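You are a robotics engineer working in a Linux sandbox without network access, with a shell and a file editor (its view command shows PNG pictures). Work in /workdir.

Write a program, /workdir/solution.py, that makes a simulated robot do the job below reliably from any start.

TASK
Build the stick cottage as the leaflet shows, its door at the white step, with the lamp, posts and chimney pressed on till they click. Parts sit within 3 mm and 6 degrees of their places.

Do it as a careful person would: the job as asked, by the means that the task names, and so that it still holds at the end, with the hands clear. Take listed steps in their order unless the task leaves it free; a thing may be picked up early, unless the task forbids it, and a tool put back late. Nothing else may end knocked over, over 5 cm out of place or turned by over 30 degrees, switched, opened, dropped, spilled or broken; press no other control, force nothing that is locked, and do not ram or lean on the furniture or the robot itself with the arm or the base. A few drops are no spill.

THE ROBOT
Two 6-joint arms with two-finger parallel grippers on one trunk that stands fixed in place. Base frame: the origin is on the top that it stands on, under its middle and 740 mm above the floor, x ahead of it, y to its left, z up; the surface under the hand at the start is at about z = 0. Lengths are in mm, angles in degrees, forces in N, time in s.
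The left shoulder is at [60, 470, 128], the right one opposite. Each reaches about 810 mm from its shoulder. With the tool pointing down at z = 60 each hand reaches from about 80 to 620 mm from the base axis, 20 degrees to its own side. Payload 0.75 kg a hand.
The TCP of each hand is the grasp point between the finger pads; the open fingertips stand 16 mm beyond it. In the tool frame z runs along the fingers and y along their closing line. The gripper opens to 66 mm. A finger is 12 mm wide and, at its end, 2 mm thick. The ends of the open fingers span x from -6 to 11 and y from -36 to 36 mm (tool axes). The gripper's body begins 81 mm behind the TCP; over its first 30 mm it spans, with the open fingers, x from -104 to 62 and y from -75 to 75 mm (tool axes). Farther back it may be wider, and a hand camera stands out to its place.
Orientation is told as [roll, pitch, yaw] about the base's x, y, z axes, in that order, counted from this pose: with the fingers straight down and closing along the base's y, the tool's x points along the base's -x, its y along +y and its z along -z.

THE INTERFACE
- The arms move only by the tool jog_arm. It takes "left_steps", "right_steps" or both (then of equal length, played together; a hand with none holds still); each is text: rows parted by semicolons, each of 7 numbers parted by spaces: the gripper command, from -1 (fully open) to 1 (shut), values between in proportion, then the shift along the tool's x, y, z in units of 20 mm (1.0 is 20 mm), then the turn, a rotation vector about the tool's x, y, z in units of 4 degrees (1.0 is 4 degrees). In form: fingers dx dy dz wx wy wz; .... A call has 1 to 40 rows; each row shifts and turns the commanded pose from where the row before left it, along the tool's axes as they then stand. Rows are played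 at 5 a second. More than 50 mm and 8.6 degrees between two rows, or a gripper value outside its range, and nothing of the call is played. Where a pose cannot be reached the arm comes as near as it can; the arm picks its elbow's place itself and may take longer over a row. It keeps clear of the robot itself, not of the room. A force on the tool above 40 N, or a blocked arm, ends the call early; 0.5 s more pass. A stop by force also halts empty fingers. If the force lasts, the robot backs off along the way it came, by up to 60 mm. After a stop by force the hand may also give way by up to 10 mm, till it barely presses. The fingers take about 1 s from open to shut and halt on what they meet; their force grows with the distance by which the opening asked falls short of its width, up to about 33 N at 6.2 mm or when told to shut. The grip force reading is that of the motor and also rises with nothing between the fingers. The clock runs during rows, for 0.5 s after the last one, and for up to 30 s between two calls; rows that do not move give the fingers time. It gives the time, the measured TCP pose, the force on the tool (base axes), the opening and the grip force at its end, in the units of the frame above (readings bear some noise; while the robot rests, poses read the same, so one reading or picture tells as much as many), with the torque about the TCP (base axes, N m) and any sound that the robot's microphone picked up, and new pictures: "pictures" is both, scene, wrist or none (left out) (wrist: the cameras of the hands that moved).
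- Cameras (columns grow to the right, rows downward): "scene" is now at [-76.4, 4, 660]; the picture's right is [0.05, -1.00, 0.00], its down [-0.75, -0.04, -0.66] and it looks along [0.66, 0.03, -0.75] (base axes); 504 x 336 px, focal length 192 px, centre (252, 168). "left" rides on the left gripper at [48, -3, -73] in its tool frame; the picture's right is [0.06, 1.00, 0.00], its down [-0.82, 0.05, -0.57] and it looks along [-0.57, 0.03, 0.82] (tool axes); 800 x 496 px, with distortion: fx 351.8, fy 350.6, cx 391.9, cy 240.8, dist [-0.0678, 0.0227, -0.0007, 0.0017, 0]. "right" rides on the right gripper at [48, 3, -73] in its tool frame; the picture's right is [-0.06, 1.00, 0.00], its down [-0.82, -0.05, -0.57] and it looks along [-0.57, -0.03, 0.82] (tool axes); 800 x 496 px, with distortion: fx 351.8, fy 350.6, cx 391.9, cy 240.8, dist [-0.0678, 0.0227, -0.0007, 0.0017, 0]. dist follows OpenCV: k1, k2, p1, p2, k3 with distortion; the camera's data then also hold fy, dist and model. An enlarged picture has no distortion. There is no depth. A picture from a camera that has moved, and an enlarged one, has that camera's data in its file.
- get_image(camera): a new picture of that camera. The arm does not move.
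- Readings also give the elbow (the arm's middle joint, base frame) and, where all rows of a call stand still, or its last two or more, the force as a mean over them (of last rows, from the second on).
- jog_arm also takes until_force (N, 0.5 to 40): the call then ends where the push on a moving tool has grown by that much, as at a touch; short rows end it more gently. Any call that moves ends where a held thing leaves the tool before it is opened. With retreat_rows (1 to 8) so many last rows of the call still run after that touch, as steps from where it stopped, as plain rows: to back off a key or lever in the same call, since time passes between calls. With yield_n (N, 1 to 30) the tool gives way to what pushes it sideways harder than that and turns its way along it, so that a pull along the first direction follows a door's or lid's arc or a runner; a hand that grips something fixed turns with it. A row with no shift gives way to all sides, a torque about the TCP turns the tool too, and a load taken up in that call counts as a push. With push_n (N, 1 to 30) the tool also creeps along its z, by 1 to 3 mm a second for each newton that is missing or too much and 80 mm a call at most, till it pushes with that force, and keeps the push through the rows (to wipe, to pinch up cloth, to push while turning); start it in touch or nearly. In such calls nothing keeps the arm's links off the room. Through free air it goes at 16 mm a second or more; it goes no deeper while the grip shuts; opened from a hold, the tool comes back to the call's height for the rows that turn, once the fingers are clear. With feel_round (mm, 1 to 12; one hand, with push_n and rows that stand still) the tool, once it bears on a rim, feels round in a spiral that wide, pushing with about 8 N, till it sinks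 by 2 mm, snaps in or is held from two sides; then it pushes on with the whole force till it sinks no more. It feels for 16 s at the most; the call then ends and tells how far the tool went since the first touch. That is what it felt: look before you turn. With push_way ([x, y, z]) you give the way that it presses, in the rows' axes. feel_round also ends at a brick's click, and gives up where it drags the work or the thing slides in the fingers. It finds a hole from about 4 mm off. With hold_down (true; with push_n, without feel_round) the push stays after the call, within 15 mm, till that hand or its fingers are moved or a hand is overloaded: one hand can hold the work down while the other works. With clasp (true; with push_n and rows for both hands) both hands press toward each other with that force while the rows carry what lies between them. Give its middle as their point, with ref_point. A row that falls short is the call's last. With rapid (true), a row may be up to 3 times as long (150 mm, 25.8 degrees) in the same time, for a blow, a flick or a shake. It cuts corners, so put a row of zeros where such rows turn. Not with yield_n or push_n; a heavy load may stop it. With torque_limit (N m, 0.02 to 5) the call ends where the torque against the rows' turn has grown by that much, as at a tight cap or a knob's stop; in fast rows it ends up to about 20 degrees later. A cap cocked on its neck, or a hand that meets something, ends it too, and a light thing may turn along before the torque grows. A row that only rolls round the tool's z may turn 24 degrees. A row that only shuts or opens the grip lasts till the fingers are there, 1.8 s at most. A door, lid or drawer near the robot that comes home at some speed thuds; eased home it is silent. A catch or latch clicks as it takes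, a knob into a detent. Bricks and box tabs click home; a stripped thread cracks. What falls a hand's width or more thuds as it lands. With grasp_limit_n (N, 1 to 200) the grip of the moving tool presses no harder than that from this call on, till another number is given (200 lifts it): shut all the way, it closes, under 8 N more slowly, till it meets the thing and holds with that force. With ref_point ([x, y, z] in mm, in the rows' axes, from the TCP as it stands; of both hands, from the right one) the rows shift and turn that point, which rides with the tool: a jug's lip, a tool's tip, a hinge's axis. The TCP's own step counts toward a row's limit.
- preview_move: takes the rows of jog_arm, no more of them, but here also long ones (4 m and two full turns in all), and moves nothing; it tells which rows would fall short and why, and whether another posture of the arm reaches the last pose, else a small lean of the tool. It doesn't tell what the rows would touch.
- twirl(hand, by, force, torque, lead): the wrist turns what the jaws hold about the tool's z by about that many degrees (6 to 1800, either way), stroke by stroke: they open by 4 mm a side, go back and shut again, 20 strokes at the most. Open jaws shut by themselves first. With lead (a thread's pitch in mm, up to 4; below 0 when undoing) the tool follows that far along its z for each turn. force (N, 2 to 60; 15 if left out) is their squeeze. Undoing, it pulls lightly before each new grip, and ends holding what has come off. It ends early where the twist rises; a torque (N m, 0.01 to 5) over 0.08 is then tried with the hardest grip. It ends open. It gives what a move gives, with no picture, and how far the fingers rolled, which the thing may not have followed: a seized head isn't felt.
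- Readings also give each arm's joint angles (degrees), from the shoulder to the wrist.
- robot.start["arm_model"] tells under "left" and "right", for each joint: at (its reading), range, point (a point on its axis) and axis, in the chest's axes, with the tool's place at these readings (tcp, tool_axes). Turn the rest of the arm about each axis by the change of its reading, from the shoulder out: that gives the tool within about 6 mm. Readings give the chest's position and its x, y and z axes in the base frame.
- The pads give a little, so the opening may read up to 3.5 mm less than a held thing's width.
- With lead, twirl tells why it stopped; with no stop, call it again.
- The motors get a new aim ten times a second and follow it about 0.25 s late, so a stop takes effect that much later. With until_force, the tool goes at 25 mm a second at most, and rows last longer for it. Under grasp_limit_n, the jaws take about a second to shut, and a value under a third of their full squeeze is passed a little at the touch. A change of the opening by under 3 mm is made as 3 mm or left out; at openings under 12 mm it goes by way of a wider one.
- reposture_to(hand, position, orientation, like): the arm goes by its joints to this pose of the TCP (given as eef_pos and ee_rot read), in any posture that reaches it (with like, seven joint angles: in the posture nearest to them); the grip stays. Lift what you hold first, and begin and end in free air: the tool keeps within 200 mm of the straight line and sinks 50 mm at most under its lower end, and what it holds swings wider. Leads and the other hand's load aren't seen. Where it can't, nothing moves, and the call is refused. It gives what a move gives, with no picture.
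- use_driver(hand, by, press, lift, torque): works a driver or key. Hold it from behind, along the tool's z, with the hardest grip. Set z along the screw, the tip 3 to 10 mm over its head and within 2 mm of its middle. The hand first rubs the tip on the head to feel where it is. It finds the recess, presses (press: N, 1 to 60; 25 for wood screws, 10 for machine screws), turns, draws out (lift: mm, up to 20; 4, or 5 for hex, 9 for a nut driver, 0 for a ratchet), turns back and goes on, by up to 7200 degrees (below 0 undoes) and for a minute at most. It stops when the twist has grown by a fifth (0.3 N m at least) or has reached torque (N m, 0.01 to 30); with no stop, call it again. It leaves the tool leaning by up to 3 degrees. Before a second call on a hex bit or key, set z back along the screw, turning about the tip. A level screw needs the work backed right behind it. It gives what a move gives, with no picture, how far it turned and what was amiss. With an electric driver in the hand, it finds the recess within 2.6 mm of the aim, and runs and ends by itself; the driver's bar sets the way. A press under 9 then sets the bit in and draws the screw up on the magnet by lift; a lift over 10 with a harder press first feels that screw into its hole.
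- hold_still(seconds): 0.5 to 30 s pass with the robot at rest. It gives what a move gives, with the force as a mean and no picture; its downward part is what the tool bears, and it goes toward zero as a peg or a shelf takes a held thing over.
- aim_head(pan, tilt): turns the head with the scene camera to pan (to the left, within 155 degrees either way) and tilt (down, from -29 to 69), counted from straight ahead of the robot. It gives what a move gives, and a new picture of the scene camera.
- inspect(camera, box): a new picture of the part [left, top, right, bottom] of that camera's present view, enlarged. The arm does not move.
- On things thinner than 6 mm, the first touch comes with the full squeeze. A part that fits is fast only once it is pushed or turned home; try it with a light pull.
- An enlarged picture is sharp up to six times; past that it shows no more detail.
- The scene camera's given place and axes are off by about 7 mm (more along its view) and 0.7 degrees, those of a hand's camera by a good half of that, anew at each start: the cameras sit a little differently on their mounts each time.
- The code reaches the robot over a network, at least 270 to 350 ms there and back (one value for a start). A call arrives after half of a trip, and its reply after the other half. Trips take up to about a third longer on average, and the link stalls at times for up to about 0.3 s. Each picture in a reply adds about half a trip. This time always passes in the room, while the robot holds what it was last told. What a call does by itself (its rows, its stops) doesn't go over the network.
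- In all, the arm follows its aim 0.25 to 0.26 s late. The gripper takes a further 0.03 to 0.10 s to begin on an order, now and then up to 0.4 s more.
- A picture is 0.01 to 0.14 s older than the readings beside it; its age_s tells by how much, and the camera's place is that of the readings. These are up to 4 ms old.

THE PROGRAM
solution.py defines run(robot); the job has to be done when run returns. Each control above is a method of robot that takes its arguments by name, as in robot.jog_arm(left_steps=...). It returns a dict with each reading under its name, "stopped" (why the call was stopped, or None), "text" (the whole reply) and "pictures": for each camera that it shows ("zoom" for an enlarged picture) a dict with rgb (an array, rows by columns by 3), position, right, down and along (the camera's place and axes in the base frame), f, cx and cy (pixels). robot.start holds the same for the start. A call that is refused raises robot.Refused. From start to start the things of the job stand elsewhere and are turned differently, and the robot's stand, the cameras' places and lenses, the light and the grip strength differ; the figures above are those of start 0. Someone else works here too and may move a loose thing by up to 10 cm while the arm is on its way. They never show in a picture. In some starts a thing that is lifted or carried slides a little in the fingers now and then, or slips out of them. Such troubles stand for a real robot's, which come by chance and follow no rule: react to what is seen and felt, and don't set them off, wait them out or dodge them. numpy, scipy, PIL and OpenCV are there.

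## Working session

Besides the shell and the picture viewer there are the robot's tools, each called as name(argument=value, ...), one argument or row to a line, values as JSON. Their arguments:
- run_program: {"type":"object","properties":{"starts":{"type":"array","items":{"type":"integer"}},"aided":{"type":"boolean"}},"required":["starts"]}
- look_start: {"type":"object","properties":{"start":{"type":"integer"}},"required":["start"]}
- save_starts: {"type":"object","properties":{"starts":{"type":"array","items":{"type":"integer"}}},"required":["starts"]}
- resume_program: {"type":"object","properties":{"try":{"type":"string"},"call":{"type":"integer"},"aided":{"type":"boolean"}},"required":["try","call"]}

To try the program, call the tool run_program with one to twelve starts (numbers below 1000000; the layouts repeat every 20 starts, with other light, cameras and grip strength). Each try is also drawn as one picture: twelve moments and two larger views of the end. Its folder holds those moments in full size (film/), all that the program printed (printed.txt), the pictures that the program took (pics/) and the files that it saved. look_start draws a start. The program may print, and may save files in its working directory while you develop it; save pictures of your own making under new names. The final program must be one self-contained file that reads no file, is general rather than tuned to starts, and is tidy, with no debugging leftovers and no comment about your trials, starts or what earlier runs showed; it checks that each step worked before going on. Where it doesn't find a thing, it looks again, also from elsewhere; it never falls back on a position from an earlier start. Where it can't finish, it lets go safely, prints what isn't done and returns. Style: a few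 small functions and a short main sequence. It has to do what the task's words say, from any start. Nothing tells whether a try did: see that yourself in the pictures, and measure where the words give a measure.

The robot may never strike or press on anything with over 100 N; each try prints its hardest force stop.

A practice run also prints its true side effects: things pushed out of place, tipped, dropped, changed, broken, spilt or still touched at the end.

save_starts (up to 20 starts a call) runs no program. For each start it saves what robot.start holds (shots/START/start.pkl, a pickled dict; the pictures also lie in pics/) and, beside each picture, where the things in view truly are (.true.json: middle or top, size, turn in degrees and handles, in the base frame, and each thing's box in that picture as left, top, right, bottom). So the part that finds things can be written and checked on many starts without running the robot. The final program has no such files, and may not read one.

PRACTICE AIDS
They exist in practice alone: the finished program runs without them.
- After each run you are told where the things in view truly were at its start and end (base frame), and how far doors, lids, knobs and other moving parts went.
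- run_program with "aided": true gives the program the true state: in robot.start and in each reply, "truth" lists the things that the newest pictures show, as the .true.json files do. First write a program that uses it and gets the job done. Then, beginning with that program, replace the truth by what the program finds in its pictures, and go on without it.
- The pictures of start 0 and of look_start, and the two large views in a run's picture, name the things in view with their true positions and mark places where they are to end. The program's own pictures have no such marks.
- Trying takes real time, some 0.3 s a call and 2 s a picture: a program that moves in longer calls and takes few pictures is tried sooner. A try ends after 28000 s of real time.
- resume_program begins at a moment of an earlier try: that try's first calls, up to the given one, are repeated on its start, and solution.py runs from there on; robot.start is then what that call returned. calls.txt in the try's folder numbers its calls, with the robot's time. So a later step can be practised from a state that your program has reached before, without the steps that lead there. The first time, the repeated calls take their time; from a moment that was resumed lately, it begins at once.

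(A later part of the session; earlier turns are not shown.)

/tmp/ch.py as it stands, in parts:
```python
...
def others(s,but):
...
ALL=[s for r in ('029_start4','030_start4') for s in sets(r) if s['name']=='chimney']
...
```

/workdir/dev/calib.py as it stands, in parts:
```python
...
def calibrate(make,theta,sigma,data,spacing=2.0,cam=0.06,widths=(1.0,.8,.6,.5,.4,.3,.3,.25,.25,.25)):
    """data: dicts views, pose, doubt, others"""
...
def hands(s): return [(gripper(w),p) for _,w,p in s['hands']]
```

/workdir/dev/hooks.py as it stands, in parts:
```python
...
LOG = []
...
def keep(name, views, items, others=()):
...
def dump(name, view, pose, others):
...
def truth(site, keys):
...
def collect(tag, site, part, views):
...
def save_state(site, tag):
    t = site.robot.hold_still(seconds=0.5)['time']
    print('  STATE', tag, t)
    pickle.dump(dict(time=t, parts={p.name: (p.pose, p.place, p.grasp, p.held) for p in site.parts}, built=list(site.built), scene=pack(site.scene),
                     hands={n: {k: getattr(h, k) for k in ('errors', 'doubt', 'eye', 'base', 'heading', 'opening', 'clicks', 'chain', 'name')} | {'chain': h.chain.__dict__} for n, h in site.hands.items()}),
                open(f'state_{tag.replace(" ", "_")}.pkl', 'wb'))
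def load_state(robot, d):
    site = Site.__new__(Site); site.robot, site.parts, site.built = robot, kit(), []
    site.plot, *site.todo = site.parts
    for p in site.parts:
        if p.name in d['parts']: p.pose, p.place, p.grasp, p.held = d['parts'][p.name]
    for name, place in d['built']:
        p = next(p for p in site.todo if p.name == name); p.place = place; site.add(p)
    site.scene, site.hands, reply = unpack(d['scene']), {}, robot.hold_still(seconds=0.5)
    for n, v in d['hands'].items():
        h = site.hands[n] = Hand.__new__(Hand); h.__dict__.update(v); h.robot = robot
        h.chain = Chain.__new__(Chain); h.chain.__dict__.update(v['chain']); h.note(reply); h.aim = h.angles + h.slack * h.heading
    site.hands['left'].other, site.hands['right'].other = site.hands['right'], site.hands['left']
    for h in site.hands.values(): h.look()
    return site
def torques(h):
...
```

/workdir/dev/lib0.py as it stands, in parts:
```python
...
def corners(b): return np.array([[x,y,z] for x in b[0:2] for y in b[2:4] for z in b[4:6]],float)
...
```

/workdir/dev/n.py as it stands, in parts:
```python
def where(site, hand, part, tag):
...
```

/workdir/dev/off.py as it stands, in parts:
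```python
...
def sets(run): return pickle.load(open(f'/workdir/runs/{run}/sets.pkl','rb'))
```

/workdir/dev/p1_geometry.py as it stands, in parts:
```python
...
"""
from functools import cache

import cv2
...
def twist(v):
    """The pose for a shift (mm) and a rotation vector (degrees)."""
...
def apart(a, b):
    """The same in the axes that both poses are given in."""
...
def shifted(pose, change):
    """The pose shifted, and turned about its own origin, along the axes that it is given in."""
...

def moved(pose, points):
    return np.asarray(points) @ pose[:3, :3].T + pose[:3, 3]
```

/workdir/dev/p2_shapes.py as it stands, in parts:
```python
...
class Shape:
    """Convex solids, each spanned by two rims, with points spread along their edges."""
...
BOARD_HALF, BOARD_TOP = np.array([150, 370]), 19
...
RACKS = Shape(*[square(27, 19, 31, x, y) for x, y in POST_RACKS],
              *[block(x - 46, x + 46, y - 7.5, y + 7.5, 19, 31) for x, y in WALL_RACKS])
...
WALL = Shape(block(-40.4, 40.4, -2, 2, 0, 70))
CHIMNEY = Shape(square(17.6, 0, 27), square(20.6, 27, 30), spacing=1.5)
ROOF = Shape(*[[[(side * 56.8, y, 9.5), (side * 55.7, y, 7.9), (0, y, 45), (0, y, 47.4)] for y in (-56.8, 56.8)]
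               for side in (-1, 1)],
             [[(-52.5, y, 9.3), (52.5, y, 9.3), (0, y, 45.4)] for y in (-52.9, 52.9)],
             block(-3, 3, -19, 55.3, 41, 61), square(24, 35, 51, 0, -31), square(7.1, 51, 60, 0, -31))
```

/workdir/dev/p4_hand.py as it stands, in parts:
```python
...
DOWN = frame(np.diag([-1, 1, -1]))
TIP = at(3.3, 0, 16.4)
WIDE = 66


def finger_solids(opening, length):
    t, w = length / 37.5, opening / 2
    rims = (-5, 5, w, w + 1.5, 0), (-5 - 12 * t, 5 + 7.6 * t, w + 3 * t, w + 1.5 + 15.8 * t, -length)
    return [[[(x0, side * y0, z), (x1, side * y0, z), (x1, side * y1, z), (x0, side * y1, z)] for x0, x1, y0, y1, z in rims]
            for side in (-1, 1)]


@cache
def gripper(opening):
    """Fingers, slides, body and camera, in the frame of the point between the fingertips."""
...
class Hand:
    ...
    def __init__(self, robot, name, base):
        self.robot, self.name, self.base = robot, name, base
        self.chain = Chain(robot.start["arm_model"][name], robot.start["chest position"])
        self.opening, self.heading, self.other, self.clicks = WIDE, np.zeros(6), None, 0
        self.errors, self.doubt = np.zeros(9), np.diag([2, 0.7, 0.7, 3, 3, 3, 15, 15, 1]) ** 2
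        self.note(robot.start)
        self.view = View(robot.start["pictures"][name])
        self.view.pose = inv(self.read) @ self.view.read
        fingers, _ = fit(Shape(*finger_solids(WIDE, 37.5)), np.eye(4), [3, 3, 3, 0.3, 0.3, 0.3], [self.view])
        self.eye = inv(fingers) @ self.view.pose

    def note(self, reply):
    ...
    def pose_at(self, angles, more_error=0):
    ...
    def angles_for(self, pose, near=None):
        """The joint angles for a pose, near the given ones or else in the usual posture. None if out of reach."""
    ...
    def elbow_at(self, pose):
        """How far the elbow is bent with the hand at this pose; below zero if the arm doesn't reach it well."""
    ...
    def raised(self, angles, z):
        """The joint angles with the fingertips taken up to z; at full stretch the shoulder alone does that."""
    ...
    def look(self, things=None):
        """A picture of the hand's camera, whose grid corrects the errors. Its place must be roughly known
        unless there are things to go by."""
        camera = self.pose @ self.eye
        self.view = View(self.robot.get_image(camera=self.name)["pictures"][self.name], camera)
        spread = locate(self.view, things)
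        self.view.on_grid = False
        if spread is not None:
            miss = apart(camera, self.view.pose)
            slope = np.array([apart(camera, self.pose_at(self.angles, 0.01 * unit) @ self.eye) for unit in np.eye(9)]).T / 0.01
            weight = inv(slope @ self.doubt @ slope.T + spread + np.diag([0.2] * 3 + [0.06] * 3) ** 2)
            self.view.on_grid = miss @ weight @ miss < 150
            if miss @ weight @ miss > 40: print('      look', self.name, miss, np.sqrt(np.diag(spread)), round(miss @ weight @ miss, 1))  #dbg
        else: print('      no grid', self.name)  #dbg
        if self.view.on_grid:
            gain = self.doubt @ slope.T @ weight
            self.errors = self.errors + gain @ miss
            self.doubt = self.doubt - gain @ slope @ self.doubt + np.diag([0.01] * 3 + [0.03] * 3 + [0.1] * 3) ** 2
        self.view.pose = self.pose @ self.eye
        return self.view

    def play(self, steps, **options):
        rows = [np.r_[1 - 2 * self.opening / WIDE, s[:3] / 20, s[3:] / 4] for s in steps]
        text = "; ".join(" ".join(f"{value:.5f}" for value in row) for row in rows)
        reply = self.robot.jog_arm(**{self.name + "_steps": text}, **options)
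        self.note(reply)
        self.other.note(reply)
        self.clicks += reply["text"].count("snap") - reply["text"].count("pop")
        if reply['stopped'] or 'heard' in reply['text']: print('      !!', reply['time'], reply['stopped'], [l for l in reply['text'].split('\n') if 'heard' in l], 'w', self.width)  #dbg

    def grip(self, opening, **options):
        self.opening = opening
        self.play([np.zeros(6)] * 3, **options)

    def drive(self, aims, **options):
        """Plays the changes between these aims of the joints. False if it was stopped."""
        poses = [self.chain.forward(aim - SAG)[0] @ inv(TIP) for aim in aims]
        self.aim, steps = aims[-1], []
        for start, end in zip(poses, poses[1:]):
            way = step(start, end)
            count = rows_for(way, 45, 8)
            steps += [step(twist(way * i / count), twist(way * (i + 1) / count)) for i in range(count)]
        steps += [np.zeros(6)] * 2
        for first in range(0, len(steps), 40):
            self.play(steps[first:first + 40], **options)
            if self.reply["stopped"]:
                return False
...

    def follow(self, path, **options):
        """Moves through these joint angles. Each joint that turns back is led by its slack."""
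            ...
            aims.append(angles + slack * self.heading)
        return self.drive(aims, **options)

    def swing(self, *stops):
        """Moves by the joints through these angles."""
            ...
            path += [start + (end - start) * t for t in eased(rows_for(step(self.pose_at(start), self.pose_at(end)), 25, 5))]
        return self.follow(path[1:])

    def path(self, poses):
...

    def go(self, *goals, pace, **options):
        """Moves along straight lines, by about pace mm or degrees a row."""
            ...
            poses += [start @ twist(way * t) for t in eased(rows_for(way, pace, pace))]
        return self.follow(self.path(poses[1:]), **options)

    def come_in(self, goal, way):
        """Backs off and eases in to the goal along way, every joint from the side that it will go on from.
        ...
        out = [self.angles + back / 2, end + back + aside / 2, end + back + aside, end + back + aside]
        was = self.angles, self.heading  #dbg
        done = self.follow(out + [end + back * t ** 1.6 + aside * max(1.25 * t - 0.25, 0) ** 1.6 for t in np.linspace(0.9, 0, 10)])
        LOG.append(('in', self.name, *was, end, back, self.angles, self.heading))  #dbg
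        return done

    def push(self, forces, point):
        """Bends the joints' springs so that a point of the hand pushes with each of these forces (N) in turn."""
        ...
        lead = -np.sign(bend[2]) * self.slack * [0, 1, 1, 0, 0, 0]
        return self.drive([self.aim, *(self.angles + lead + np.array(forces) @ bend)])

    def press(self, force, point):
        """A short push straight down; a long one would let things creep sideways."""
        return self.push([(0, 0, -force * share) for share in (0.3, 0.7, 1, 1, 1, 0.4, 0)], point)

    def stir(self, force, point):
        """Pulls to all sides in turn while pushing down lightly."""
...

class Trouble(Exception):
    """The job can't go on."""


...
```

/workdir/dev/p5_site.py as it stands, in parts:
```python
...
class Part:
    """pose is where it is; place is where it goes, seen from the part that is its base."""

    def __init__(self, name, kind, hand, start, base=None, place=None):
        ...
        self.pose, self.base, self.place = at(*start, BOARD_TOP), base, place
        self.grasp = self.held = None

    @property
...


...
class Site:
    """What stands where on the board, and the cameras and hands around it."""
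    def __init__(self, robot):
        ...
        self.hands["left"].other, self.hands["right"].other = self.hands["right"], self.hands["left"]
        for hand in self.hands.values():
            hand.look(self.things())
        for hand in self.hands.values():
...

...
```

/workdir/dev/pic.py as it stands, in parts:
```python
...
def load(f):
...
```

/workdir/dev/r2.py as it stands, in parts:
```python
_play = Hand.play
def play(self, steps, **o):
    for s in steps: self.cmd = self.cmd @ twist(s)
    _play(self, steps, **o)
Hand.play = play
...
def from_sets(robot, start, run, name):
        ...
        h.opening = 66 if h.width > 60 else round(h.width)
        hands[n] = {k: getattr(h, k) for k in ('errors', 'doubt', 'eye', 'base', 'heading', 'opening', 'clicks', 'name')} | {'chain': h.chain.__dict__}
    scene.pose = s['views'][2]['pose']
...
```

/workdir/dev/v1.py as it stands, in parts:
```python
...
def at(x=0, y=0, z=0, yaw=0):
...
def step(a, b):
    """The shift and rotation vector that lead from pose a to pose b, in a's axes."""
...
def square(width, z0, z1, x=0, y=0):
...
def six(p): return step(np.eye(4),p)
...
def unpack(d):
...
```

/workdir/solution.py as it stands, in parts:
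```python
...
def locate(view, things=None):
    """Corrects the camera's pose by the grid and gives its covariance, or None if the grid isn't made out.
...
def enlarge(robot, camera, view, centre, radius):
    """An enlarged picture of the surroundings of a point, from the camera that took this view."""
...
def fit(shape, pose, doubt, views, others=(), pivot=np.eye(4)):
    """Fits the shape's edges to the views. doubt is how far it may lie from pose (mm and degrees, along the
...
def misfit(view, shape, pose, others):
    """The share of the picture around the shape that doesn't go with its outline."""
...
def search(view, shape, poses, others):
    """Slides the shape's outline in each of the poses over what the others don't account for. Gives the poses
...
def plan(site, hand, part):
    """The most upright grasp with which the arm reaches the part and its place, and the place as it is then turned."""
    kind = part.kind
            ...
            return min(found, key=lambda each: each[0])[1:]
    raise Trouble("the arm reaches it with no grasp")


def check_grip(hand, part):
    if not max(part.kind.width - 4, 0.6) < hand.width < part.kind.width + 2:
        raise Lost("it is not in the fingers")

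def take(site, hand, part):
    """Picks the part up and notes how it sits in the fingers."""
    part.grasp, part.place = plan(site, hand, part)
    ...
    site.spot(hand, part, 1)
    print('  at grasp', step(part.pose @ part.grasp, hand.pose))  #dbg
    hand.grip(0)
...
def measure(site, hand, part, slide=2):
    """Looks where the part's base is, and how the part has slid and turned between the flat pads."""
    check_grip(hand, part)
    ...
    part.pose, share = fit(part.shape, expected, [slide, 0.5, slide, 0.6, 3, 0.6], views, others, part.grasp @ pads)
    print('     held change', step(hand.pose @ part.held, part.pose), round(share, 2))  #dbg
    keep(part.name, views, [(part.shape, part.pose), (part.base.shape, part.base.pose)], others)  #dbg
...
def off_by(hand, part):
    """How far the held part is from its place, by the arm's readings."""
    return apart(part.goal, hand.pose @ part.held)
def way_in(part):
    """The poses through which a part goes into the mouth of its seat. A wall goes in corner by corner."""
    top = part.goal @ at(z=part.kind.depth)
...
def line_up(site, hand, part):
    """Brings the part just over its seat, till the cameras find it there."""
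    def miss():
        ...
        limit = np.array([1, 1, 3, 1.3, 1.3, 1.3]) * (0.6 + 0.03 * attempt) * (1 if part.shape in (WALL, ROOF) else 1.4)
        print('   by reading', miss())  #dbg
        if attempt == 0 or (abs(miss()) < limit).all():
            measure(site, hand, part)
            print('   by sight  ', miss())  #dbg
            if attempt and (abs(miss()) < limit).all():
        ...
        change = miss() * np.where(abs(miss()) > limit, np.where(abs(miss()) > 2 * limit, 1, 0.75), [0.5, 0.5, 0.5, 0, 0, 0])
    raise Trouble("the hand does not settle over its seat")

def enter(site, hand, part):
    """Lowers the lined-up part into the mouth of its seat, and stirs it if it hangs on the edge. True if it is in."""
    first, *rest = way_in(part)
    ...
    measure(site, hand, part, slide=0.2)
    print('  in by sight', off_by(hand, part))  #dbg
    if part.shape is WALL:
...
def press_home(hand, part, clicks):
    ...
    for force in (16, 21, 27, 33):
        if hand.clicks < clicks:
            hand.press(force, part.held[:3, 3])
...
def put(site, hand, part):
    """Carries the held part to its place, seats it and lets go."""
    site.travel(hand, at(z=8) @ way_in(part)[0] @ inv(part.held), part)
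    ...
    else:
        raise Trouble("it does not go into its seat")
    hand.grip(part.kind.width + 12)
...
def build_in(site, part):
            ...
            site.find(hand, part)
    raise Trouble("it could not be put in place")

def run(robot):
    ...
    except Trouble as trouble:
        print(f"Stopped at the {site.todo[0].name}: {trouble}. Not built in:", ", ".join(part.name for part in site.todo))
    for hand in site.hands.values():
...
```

View /tmp/ch.png

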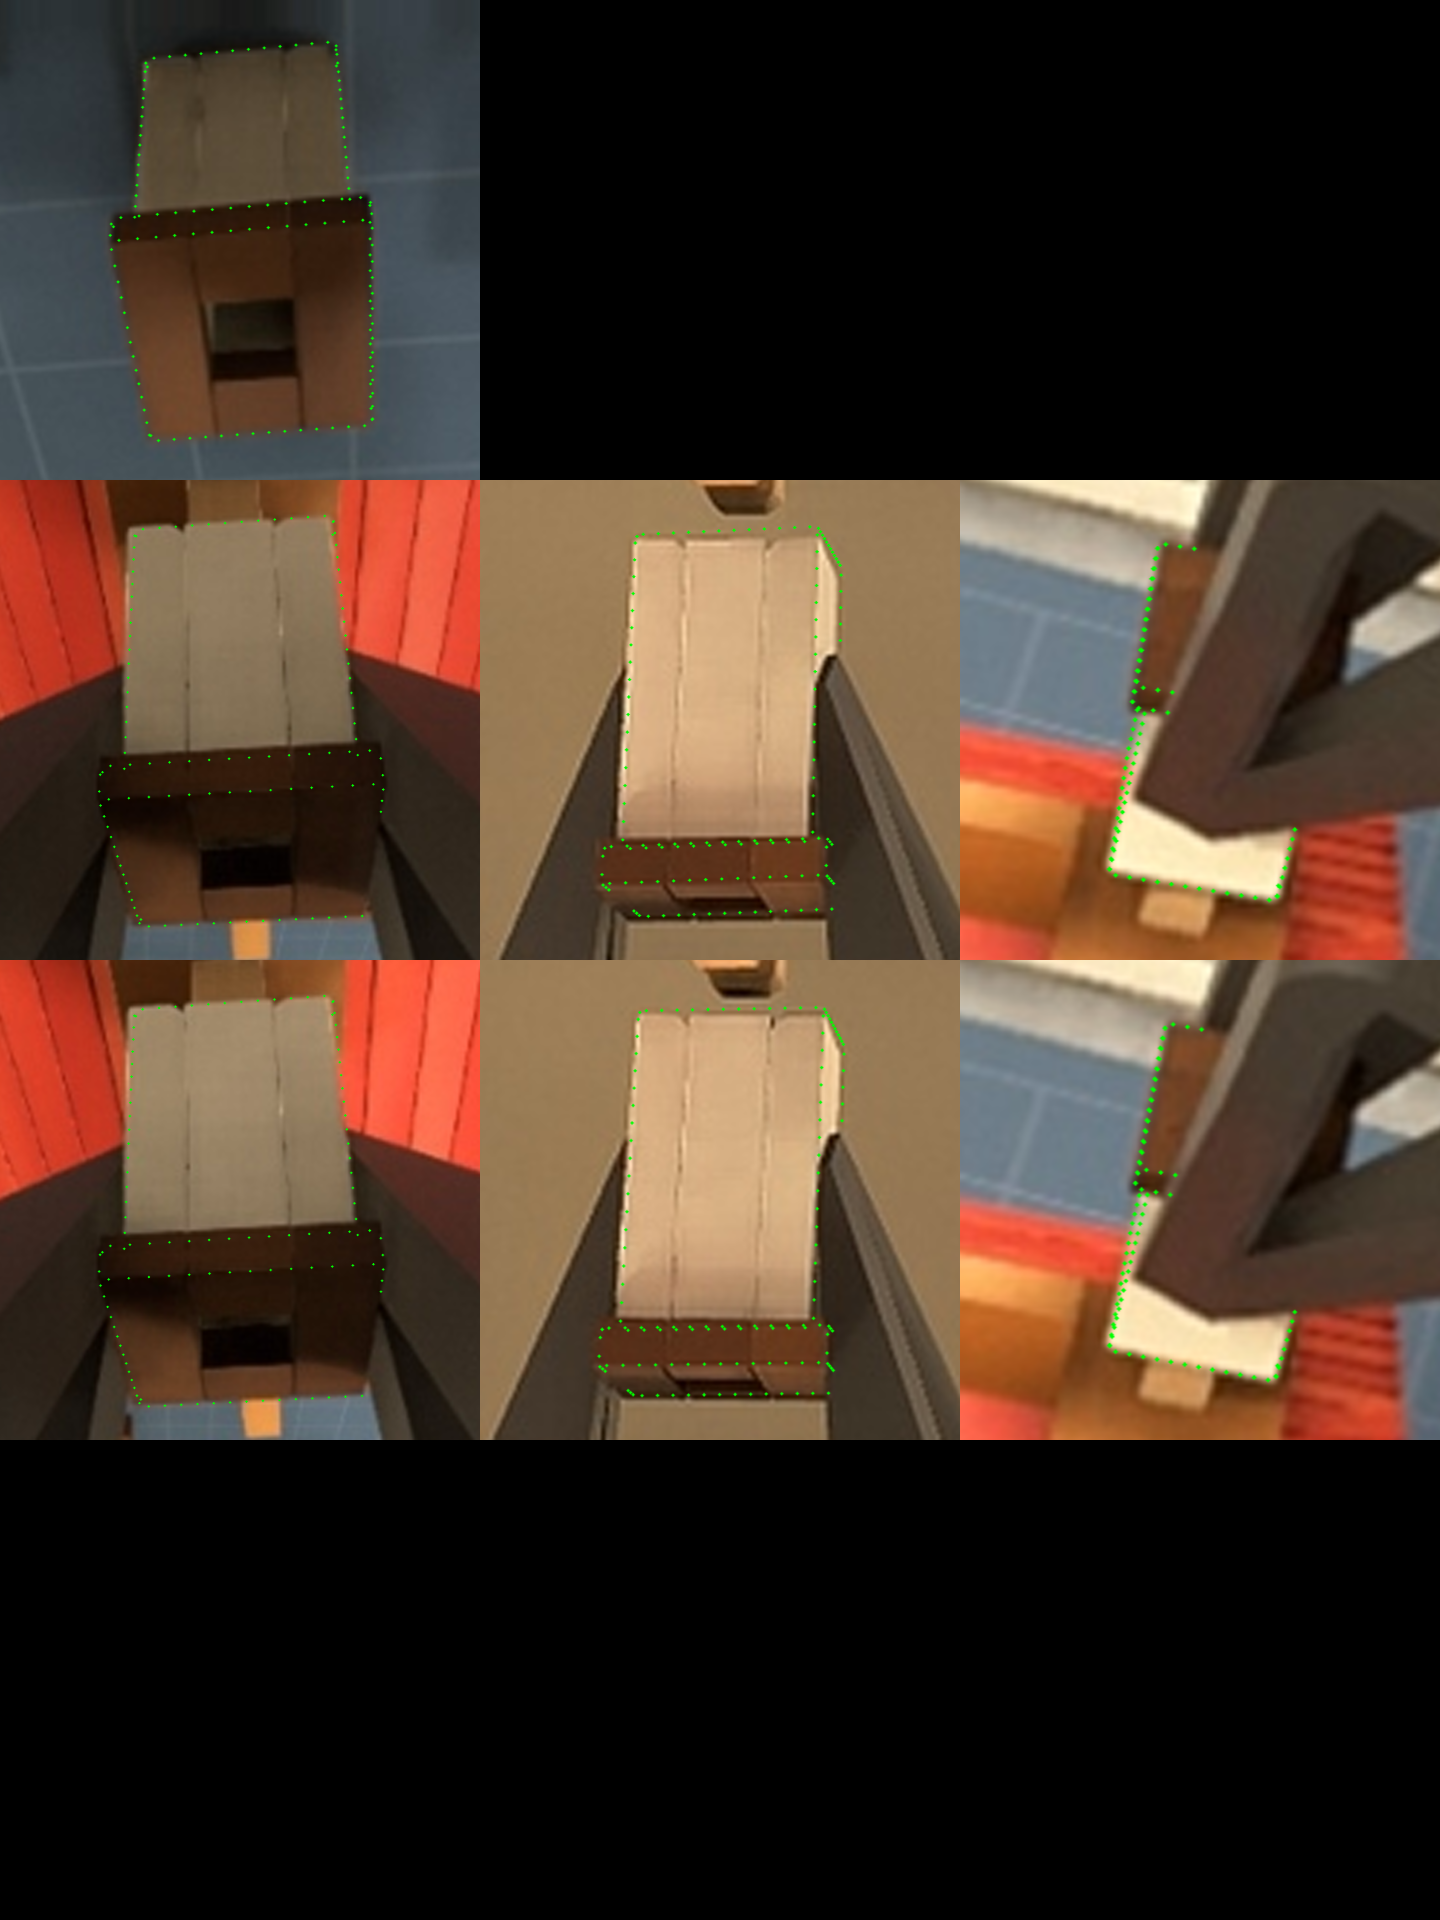

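```bash
cd /workdir && cat >> /tmp/ch.py <<'E'
make=lambda w,z1,c,h,z0:[square(w,z0,z1),square(c,z1,h)]
data=[]
for s in ALL+[s for r in ('028_start4','028_start15') for s in sets(r) if s['name']=='chimney']:
    if s['tag'] in('spot','measure','in'):
        p=s['pose'] if s['tag']!='spot' else at(*s['pose'][:2,3],19,six(s['pose'])[5])
        data.append(dict(views=[unpack(v) for v in s['views']],pose=p,doubt=[1,1,1,1,1,2] if s['tag']!='spot' else [1,1,.05,.1,.1,2],others=others(s,'chimney'),s=s))
th,per=calibrate(make,dict(w=18,z1=27,c=21.5,h=30,z0=0),{},data,spacing=1.5)
for d in data: print(d['s']['tag'],step(d['s']['pose'],d['pose']))
E
./py /tmp/ch.py | tail -14
```

```text
[('spot', array([ -90.3, -235.2,   19.1,    0.4,   -0. ,    0.4])), ('spot', array([ -90.2, -235. ,   19.1,    0.8,    0.1,    0.3])), ('measure', array([-14.5, -43.1, 159. ,  -1.6,   1.3,   7.1])), ('measure', array([-14.3, -43.3, 158.4,  -0.7,   0.2,   6.1])), ('final', array([-14.3, -43.3, 158.4,  -0.7,   0.2,   6.1])), ('measure', array([-14.7, -42.9, 158.6,  -0.1,  -0.6,   5.6])), ('in', array([-14.5, -42.9, 146.3,  -0.8,  -0.5,   5.1])), ('in', array([-14.9, -43. , 145.9,  -0.8,  -0.9,   4.2])), ('in', array([-14.9, -43.4, 145. ,  -0.9,  -1.1,   3.9])), ('in', array([-15.2, -44. , 144.9,  -1. ,  -1. ,   4.1])), ('final', array([-15.2, -44. , 144.9,  -1. ,  -1. ,   4.1]))]
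{'w': '17.88±0.04', 'z1': '26.03±0.18', 'c': '20.61±0.05', 'h': '29.95±0.17', 'z0': '0.22±0.19'} share 0.9
cam [[-0.    0.   -0.04 -0.14 -0.02 -0.03 -0.12 -0.02 -0.02 -0.08 -0.03 -0.01 -0.05 -0.02 -0.   -0.   -0.01  0.    0.   -0.   -0.   -0.01 -0.  ]
 [-0.01 -0.   -0.01  0.04  0.01 -0.01  0.04  0.01 -0.02  0.07  0.   -0.01  0.04  0.01 -0.    0.02  0.   -0.    0.02 -0.   -0.    0.02  0.01]]
spot [ 0.03  0.16 -0.14 -0.42  0.05 -0.13]
spot [ 0.03  0.11 -0.06 -0.83 -0.05 -0.13]
measure [ 0.58 -0.43  0.21 -0.43 -0.9  -1.52]
measure [ 0.52 -0.3   0.06 -0.41 -0.75 -1.45]
measure [ 0.21 -0.59  0.51 -0.79 -0.17 -1.08]
in [ 0.18 -0.32  0.26 -0.22 -0.17 -0.72]
in [ 0.01 -0.07  0.02 -0.15  0.01 -0.11]
in [-0.02 -0.01  0.05 -0.    0.04  0.  ]
in [-0.   -0.01  0.1   0.04  0.07 -0.08]
```

```bash
cd /workdir && cp -r dev dev_bak_1445 && python3 - <<'E'
import re
def sub(path, a, b, n=1):
    s=open(path).read(); assert s.count(a)>=1,(path,a); open(path,'w').write(s.replace(a,b) if n==0 else s.replace(a,b,n))
sub('dev/p2_shapes.py','CHIMNEY = Shape(square(17.6, 0, 27), square(20.6, 27, 30), spacing=1.5)','CHIMNEY = Shape(square(17.9, 0.2, 26), square(20.6, 26, 30), spacing=1.5)')
sub('dev/p1_geometry.py','from functools import cache\n','from contextlib import suppress\nfrom functools import cache\n')
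sub('dev/p1_geometry.py','def moved(pose, points):','''def level(pose, z):
    """The pose stood upright at this height."""
    return at(*pose[:2, 3], z, np.degrees(np.arctan2(pose[1, 0], pose[0, 0])))


def moved(pose, points):''')
h='dev/p4_hand.py'
sub(h,'''        self.opening, self.heading, self.other, self.clicks = WIDE, np.zeros(6), None, 0
''','''        self.opening, self.heading, self.aim = WIDE, np.zeros(6), None
        self.other, self.load, self.snaps, self.pops = None, None, 0, 0
''')
sub(h,'''        self.clicks += reply["text"].count("snap") - reply["text"].count("pop")
''','''        self.snaps += reply["text"].count("snap")
        self.pops += reply["text"].count("pop")
''')
sub(h,'''        spread = locate(self.view, things)
        self.view.on_grid = False
        if spread is not None:
            miss = apart(camera, self.view.pose)
            slope = np.array([apart(camera, self.pose_at(self.angles, 0.01 * unit) @ self.eye) for unit in np.eye(9)]).T / 0.01
            weight = inv(slope @ self.doubt @ slope.T + spread + np.diag([0.2] * 3 + [0.06] * 3) ** 2)
            self.view.on_grid = miss @ weight @ miss < 150
            if miss @ weight @ miss > 40: print('      look', self.name, miss, np.sqrt(np.diag(spread)), round(miss @ weight @ miss, 1))  #dbg
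        else: print('      no grid', self.name)  #dbg
        if self.view.on_grid:
            gain = self.doubt @ slope.T @ weight
            self.errors = self.errors + gain @ miss
            self.doubt = self.doubt - gain @ slope @ self.doubt + np.diag([0.01] * 3 + [0.03] * 3 + [0.1] * 3) ** 2
        self.view.pose = self.pose @ self.eye
        return self.view
''','''        spread = locate(self.view, things)
        if spread is None: print('      no grid', self.name)  #dbg
        if spread is not None:
            miss = apart(camera, self.view.pose)
            slope = np.array([apart(camera, self.pose_at(self.angles, 0.01 * unit) @ self.eye) for unit in np.eye(9)]).T / 0.01
            weight = inv(slope @ self.doubt @ slope.T + spread + np.diag([0.2] * 3 + [0.06] * 3) ** 2)
            if miss @ weight @ miss > 40: print('      look', self.name, miss, np.sqrt(np.diag(spread)), round(miss @ weight @ miss, 1))  #dbg
            if miss @ weight @ miss < 150:
                gain = self.doubt @ slope.T @ weight
                self.errors = self.errors + gain @ miss
                self.doubt = self.doubt - gain @ slope @ self.doubt + np.diag([0.01] * 3 + [0.03] * 3 + [0.1] * 3) ** 2
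        self.view.pose = self.pose @ self.eye
        return self.view
''')
s=open(h).read()
s=s.replace('def play(self, steps, **options):','def play(self, steps):').replace('{self.name + "_steps": text}, **options)','{self.name + "_steps": text})')
s=s.replace('def grip(self, opening, **options):','def grip(self, opening):').replace('[np.zeros(6)] * 3, **options)','[np.zeros(6)] * 3)')
s=s.replace('def drive(self, aims, **options):','def drive(self, aims):').replace('first + 40], **options)','first + 40])')
s=s.replace('def follow(self, path, **options):','def follow(self, path):').replace('        return self.drive(aims, **options)','        if not self.drive(aims):\n            raise Setback(f"the {self.name} arm was stopped on its way")')
s=s.replace('        return self.follow(path[1:])','        self.follow(path[1:])').replace('def go(self, *goals, pace, **options):','def go(self, *goals, pace):').replace('        return self.follow(self.path(poses[1:]), **options)','        self.follow(self.path(poses[1:]))')
s=s.replace('        was = self.angles, self.heading  #dbg\n        done = self.follow(out','        self.follow(out').replace("        LOG.append(('in', self.name, *was, end, back, self.angles, self.heading))  #dbg\n        return done\n",'')
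s=s.replace('        return self.drive([self.aim','        self.drive([self.aim').replace('        return self.push(','        self.push(')
i=s.index('\n\nclass Trouble'); s=s[:i]
s=s.replace('WIDE = 66\n','''WIDE = 66


class Trouble(Exception):
    """The job can't go on."""


class Setback(Trouble):
    """Something isn't where it was thought to be; a new look may help."""
''',1)
open(h,'w').write(s.rstrip('\n')+'\n')

p='dev/p5_site.py'
s=open(p).read()
s=s.replace('''    """pose is where it is; place is where it goes, seen from the part that is its base."""''','''    """pose is where it is, and home where it was taken from. place is where it goes, seen from the part that is
    its base. grasp is the planned pose of the fingertips on it, and held its pose as seen from them."""''')
s=s.replace('self.grasp = self.held = None','self.home = self.grasp = self.held = None')
i=s.index('        for hand in self.hands.values():\n            hand.look(self.things())'); 
s=s[:i]+'''
    def survey(self):
        """Finds where the three cameras stand over the board."""
        for hand in self.hands.values():
            hand.look(self.things())
        for hand in self.hands.values():
            self.stand_by(hand)
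            hand.look(self.things())
        for radius in (150, 220, 110):
            closer = enlarge(self.robot, "scene", self.scene, self.plot.pose[:3, 3], radius)
            if locate(closer, self.things()) is not None:
                print('scene', radius, step(self.scene.pose, closer.pose))  #dbg
                self.scene.pose = closer.pose
                return
        raise Trouble("the board's grid is not made out")

    @property
    def clicks(self):
        """How many clicks have taken and not let go again."""
        return sum(hand.snaps - hand.pops for hand in self.hands.values())

    def things(self, but=None):
        return [(RACKS, at())] + [(part.shape, part.pose) for part in self.parts if part is not but]

    def grippers(self, but=None):
        return [(gripper(round(hand.width)), hand.pose) for hand in self.hands.values() if hand is not but]

    def around(self, part):
        """All that may hide this part."""
        return self.things(part) + self.grippers()

    def gap(self, points, hand, part=None):
        """How far the points are from the board, the other hand and all things but this part."""
        return min(points[:, 2].min() - BOARD_TOP, *[shape.gap(pose, points) for shape, pose in self.things(part) + self.grippers(hand)])

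    def travel(self, hand, goal):
        """Goes up, across and down to the goal, high enough to clear everything with what the hand holds."""
        points = gripper(round(hand.width)).points
        if hand.load:
            points = np.vstack([points, moved(hand.load.held, hand.load.shape.points)])
        end = hand.angles_for(goal)
        if end is None:
            raise Trouble(f"the {hand.name} arm does not reach that far")
        for z in range(90, 300, 8):
            across = np.linspace(hand.raised(hand.angles, z), hand.raised(end, z), 25)
            swept = (moved(hand.pose_at(angles), points) for angles in across)
            if all(each[:, 2].min() > 85 and self.gap(each, hand, hand.load) > 12 for each in swept):
                break
        if z > 290: print('      no clear way')  #dbg
        hand.swing(across[0], across[-1], end)

    def stand_by(self, hand):
        """Parks a hand on its own side, from where its camera watches the plot."""
        side = 1 if hand.name == "left" else -1
        park = at(0, 280 * side, 190 if hand.load else 150, -90 * side) @ twist([0, 0, 0, 0, -20, 0]) @ DOWN
        if norm(step(hand.pose, park)) > 20:
            self.travel(hand, park)
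            if hand.load:
                hand.load.pose = hand.pose @ hand.load.held
            else:
                hand.grip(WIDE)
            hand.look()

    def views(self, hand, centre):
        """Pictures of a point from the working hand, the other hand and the head."""
        hand.other.view.pose = hand.other.pose @ hand.other.eye
        return [hand.look(), enlarge(self.robot, hand.other.name, hand.other.view, centre, 95),
                enlarge(self.robot, "scene", self.scene, centre, 95)]

    def track(self, part, views):
        """Follows the plot or the roof, which slide at a touch."""
        fits = []
        for doubt in (2, 5, 8):
            fits.append(fit(part.shape, part.pose, [doubt, doubt, 0.01, 0.01, 0.01, 0.8 + doubt / 3], views, self.around(part)))
            if fits[-1][1] > 0.6:
                break
        pose, share = max(fits, key=lambda each: each[1])
        print('     plot', part.name, step(at(), pose)[[0, 1, 5]], len(fits), round(share, 2))  #dbg
        if share < 0.4:
            raise Setback(f"the {part.name} is not where it was")
        part.pose = level(pose, part.pose[2, 3])

    def spot(self, hand, part, doubt):
        """Measures a part that lies before the hand's camera."""
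        view, others = hand.look(), self.around(part)
        pose, share = fit(part.shape, part.pose, [doubt, doubt, 0.3, 0.5, 0.5, doubt], [view], others)
        wrong = misfit(view, part.shape, pose, others)
        print('  seen', step(part.pose, pose), round(share, 2), round(wrong, 3))  #dbg
        if share < 0.4 or wrong > 0.05:
            raise Setback("it is not where it was")
        part.pose = pose
        collect('spot', self, part, [view])  #dbg

    def outlooks(self, hand, centre):
        """Wide pictures around a point: from the head, from the parked hand and from the hand above it."""
        self.stand_by(hand)
        yield enlarge(self.robot, "scene", self.scene, centre, 170)
        yield hand.look()
        self.travel(hand, at(*centre[:2] - [60, 0], 210) @ DOWN)
        yield hand.look()

    def find(self, hand, part):
        """Looks for a part on the board around its last place."""
        home = level(part.pose, BOARD_TOP)
        turns = [home @ at(yaw=yaw) for yaw in range(0, part.kind.turns.step, 15)]
        for view in self.outlooks(hand, home[:3, 3]):
            views, others = [view, hand.look()], self.around(part)
            fits = [fit(part.shape, pose, [3, 3, 0.01, 0.01, 0.01, 5], views, others) for pose in search(view, part.shape, turns, others)]
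            print('  find', part.name, [(step(at(), p)[[0, 1, 5]], round(s, 2)) for p, s in fits])  #dbg
            dump('find ' + part.name, view, home, others)  #dbg
            pose, share = max(fits, key=lambda each: each[1], default=(None, 0))
            if share > 0.45:
                part.pose = level(pose, BOARD_TOP)
                return
        raise Trouble(f"the {part.name} is not seen standing on the board")

    def add(self, part):
        """From now on the part moves with its base, unless it is to bear another."""
        self.todo.remove(part)
        self.built.append((part.name, part.place))  #dbg
        if all(other.base is not part for other in self.todo):
            self.parts.remove(part)
            part.base.shape = Shape(*part.base.shape.solids, *[moved(part.place, solid) for solid in part.shape.solids])
'''
open(p,'w').write(s)
E
cat > dev/p6_job.py <<'E'


# ---------------------------------------------------------------- the job

def plan(site, hand, part):
    """The most upright grasp with which the arm reaches the part and its place, and the place as it is then turned."""
    kind = part.kind
    for lean in range(0, 60, 5):
        found = []
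        for grasp in (kind.grasp(yaw, lean) for yaw in kind.yaws):
            start = part.pose @ grasp
            if hand.elbow_at(at(z=55) @ start) < 35 or site.gap(moved(start, gripper(kind.width + 20).points), hand, part) < 4:
                continue
            for place in (part.place @ at(yaw=turn) for turn in kind.turns):
                end = part.base.pose @ place @ grasp
                elbow = hand.elbow_at(at(z=kind.depth + 16) @ end)
                if elbow >= 40 and site.gap(moved(end, gripper(kind.width + 12).points), hand, part) > 1:
                    found.append((norm(step(start, end)[3:]) / 90 + end[0, 0] + start[0, 0] / 2 - elbow / 30, grasp, place))
        if found:
            print('=====', part.name, 'lean', lean, 't', hand.reply['time'])  #dbg
            return min(found, key=lambda each: each[0])[1:]
    raise Trouble("the arm reaches it with no grasp")


def check_grip(hand, part):
    if not max(part.kind.width - 4, 0.6) < hand.width < part.kind.width + 2:
        raise Setback("it is not in the fingers")


def descend(hand, goal, height):
    """Settles at this height over the goal, and goes straight down to it."""
    for _ in range(4):
        hand.come_in(at(z=height) @ goal, (0, 0, -1))
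        miss = apart(hand.pose, goal)
        if norm(miss[:2]) < 1.2:
            break
    hand.go(at(z=miss[2]) @ hand.pose, pace=6)


def take(site, hand, part):
    """Picks the part up and notes how it sits in the fingers."""
    part.grasp, part.place = plan(site, hand, part)
    hand.grip(part.kind.width + 20)
    height = part.shape.corners[:, 2].max() - part.grasp[2, 3] + 10
    site.travel(hand, at(z=height + 10) @ part.pose @ part.grasp)
    site.spot(hand, part, 3)
    descend(hand, part.pose @ part.grasp, height)
    site.spot(hand, part, 1)
    print('  at grasp', step(part.pose @ part.grasp, hand.pose))  #dbg
    hand.grip(0)
    check_grip(hand, part)
    part.home = part.pose
    part.pose = fit(part.shape, part.pose, [1.5, 1.5, 0.3, 1, 1, 1.5], [hand.look()], site.around(part))[0]
    hand.load, part.held = part, inv(hand.pose) @ part.pose
    print('  held', step(inv(part.grasp), part.held), 'w', hand.width)  #dbg
    hand.go(at(z=20) @ hand.pose, pace=6)


def release(hand):
    """Opens the fingers a little and draws them back."""
    hand.grip(hand.load.kind.width + 12)
    hand.load = None
    hand.go(hand.pose @ at(z=-45), pace=8)


def measure(site, hand, part, slide=2):
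    """Looks where the part's base is, and how the part has slid and turned between the flat pads."""
    check_grip(hand, part)
    part.pose = hand.pose @ part.held
    views = site.views(hand, moved(part.pose, [0, 0, 10]))
    site.track(part.base, views)
    pads = at(z=-part.kind.reach)
    slid = step(pads, part.held @ part.grasp @ pads) * [1, 0.5, 1, 0, 1, 0]
    expected = hand.pose @ pads @ twist(slid) @ inv(part.grasp @ pads)
    fits = []
    for doubt in ([slide, 0.5, slide, 0.6, 3, 0.6], [5, 0.5, 5, 0.6, 7, 0.6]):
        fits.append(fit(part.shape, expected, doubt, views, site.around(part), part.grasp @ pads))
        if fits[-1][1] > 0.5:
            break
    part.pose, share = max(fits, key=lambda each: each[1])
    print('     held change', step(hand.pose @ part.held, part.pose), round(share, 2), len(fits))  #dbg
    keep(part.name, views, [(part.shape, part.pose), (part.base.shape, part.base.pose)], site.around(part))  #dbg
    collect('measure' if slide > 1 else 'in', site, part, views)  #dbg
    part.held = inv(hand.pose) @ part.pose


def off_by(hand, part):
    """How far the held part is from its place, by the arm's readings."""
    return apart(part.goal, hand.pose @ part.held)


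def way_in(part):
    """The poses through which a part goes into the mouth of its seat. A wall goes in corner by corner."""
    top = part.goal @ at(z=part.kind.depth)
    if part.shape is not WALL:
        return [top @ at(z=4), top @ at(z=-7)]
    side = 1 if part.held[0, 0] > 0 else -1
    tilted = [top @ twist([side * x, 0, z, 0, side * 5, 0]) @ at(-side * 40.5) for x, z in ((39, 4), (41.2, -8))]
    return [*tilted, top @ at(z=-12)]


def line_up(site, hand, part):
    """Brings the part just over its seat, till the cameras find it there."""
    def miss():
        return apart(hand.pose @ part.held, way_in(part)[0])

    way = apart(*way_in(part)[:2])[:3]
    change = miss()
    for attempt in range(16):
        hand.come_in(shifted(hand.pose @ part.held, change) @ inv(part.held), way / norm(way))
        limit = np.array([1, 1, 3, 1.3, 1.3, 1.3]) * (0.6 + 0.03 * attempt) * (1 if part.shape in (WALL, ROOF) else 1.4)
        print('   by reading', miss())  #dbg
        if attempt == 0 or (abs(miss()) < limit).all():
            measure(site, hand, part)
            print('   by sight  ', miss())  #dbg
            if attempt and (abs(miss()) < limit).all():
                return
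        change = miss() * np.where(abs(miss()) > limit, np.where(abs(miss()) > 2 * limit, 1, 0.75), [0.5, 0.5, 0.5, 0, 0, 0])
    raise Setback("the hand does not settle over its seat")


def enter(site, hand, part):
    """Lowers the lined-up part into the mouth of its seat, and stirs it if it hangs on the edge. True if it is in."""
    if part.name == 'chimney': save_state(site, 'lined')  #dbg
    first, *rest = way_in(part)
    off = at(z=first[2, 3] - part.pose[2, 3]) @ part.pose @ inv(first)
    hand.go(*[off @ pose @ inv(part.held) for pose in rest], pace=2.5)
    print('  in', off_by(hand, part))  #dbg
    for force in (2, 3):
        if off_by(hand, part)[2] > part.kind.caught and part.base is site.plot:
            hand.stir(force, part.held[:3, 3])
            print('  STIRRED', off_by(hand, part))  #dbg
    measure(site, hand, part, slide=0.2)
    print('  in by sight', off_by(hand, part))  #dbg
    if part.shape is WALL:
        ends = moved(inv(part.goal) @ part.pose, [(-40.5, 0, 0), (40.5, 0, 0)])
        print('  ends', ends.ravel())  #dbg
        return abs(ends[:, 1]).max() < 2.2 and ends[:, 2].max() < part.kind.depth - 4
    return off_by(hand, part)[2] < part.kind.caught


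def send_home(site, hand, part):
    """Takes the part from the mouth of its seat to the bottom. True if it is there; one that clicks has to be heard."""
    if part.shape is WALL:
        hand.go(part.goal @ at(z=1) @ inv(part.held), pace=5)
    print('  down', off_by(hand, part))  #dbg
    if not part.kind.clicks:
        return off_by(hand, part)[2] < 4
    if part.name == 'chimney': save_state(site, 'in')  #dbg
    snaps, wanted = hand.snaps, site.clicks + 1
    for force in (15, 18, 21, 24, 27, 27):
        if site.clicks < wanted:
            hand.press(force, part.held[:3, 3])
            print('  press', force, off_by(hand, part))  #dbg
    return hand.snaps > snaps


def put(site, hand, part):
    """Carries the held part to its place, seats it and lets go."""
    site.travel(hand, at(z=8) @ way_in(part)[0] @ inv(part.held))
    for _ in range(6):
        check_grip(hand, part)
        line_up(site, hand, part)
        if enter(site, hand, part) and send_home(site, hand, part):
            part.pose = part.goal
            return release(hand)
        print('  AGAIN')  #dbg
        hand.go(at(z=part.kind.depth + 10 - off_by(hand, part)[2]) @ hand.pose, pace=4)
    raise Trouble("it does not go into its seat")


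def confirm(site, hand, part):
    """Whether the part, now let go, sits at its place."""
    views = site.views(hand, moved(part.pose, [0, 0, 30]))
    site.track(part.base, views)
    pose, share = fit(part.shape, part.goal, [1.5, 1.5, 2, 1.5, 1.5, 2], views, site.around(part))
    miss = step(part.goal, pose)
    print('  FINAL', part.name, miss, round(share, 2))  #dbg
    keep(part.name + ' final', views, [(part.shape, pose), (part.base.shape, part.base.pose)], site.around(part))  #dbg
    collect('final', site, part, views)  #dbg
    if part.kind.clicks or share > 0.4 and norm(miss[:3]) < 3.5 and norm(miss[3:]) < 5:
        part.pose = part.goal
        return True
    if share < 0.4:
        raise Setback("it is not seen at its place")
    part.pose = pose
    return False


def recover(site, hand, part):
    """After a setback: looks for the part's base if the part is still held, and else for the part."""
    try:
        check_grip(hand, part)
    except Setback:
        hand.load = None
        hand.grip(part.kind.width + 20)
    truth(site, (part.name.split()[-1], 'plot'))  #dbg
    if not hand.load:
        return site.find(hand, part)
    site.stand_by(hand)
    try:
        site.track(part.base, site.views(hand, part.base.pose[:3, 3]))
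    except Setback:
        site.find(hand, site.plot)


def build_in(site, part):
    hand = site.hands[part.hand]
    site.stand_by(hand.other)
    for _ in range(5):
        try:
            if not hand.load:
                take(site, hand, part)
            put(site, hand, part)
            if confirm(site, hand, part):
                return site.add(part)
        except Setback as setback:
            print(f"Looking again, for with the {part.name} {setback}.")
            recover(site, hand, part)
    raise Trouble("it could not be put in place")


def clear_away(site, hand):
    """Sets what the hand still holds down where it came from, and parks the hand."""
    if hand.load:
        goal = hand.load.home @ inv(hand.load.held)
        site.travel(hand, at(z=30) @ goal)
        descend(hand, goal, 18)
        release(hand)
    site.stand_by(hand)


def run(robot):
    site = Site(robot)
    try:
        site.survey()
        while site.todo:
            build_in(site, site.todo[0])
    except (Trouble, robot.Refused) as trouble:
        print(f"Stopped at the {site.todo[0].name}: {trouble}. Not built in:", ", ".join(part.name for part in site.todo))
    for hand in site.hands.values():
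        with suppress(Trouble, robot.Refused):
            clear_away(site, hand)
    print('CLICKS', site.clicks, 't', hand.reply['time'])  #dbg
E
python3 - <<'E'
s=open('/workdir/dev/hooks.py').read()
s=s.replace("'opening', 'clicks', 'chain', 'name')","'opening', 'snaps', 'pops', 'chain', 'name')").replace("h.note(reply); h.aim","h.note(reply); h.load = None; h.aim")
s=s.replace("    site.hands['left'].other, site.hands['right'].other = site.hands['right'], site.hands['left']\n","    site.hands['left'].other, site.hands['right'].other = site.hands['right'], site.hands['left']\n    if site.todo and site.todo[0].held is not None: site.hands[site.todo[0].hand].load = site.todo[0]; site.todo[0].home = site.todo[0].pose\n")
open('/workdir/dev/hooks.py','w').write(s)
s=open('/workdir/dev/r2.py').read().replace("'clicks', 'name')","'snaps', 'pops', 'name')").replace("hand.clicks","site.clicks").replace("def play(self, steps, **o):","def play(self, steps):").replace("_play(self, steps, **o)","_play(self, steps)")
open('/workdir/dev/r2.py','w').write(s)
s=open('/workdir/lg').read()
s=s.replace("if float(l.split()[-1])<0.42:","if float(l.split()[-1])<0.6:").replace("v[6]<0.42","v[6]<0.55")
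s=s.replace("""out+=f' p{v[0]:.0f}'+(f'({v[4]:.1f},{v[5]:.1f})' if abs(v[4])+abs(v[5])>2.5 else '') if l[0]=='p' else ''; continue""","""out+=' p'+l.split()[1]+(f'({v[0]:.1f},{v[1]:.1f},{v[2]:.1f})' if max(map(abs,v[:3]))>2 else ''); continue""")
s=s.replace("if l.startswith(('at grasp','ends','down','in by')) : continue","if l.startswith(('at grasp','down','in by','STATE','held [')) : continue")
open('/workdir/lg','w').write(s)
E
./mk && ./py -c "import ast;ast.parse(open('solution.py').read())" ; ./py -m pyflakes solution.py 2>&1 | head
```

```text
python3.13: No module named pyflakes
```

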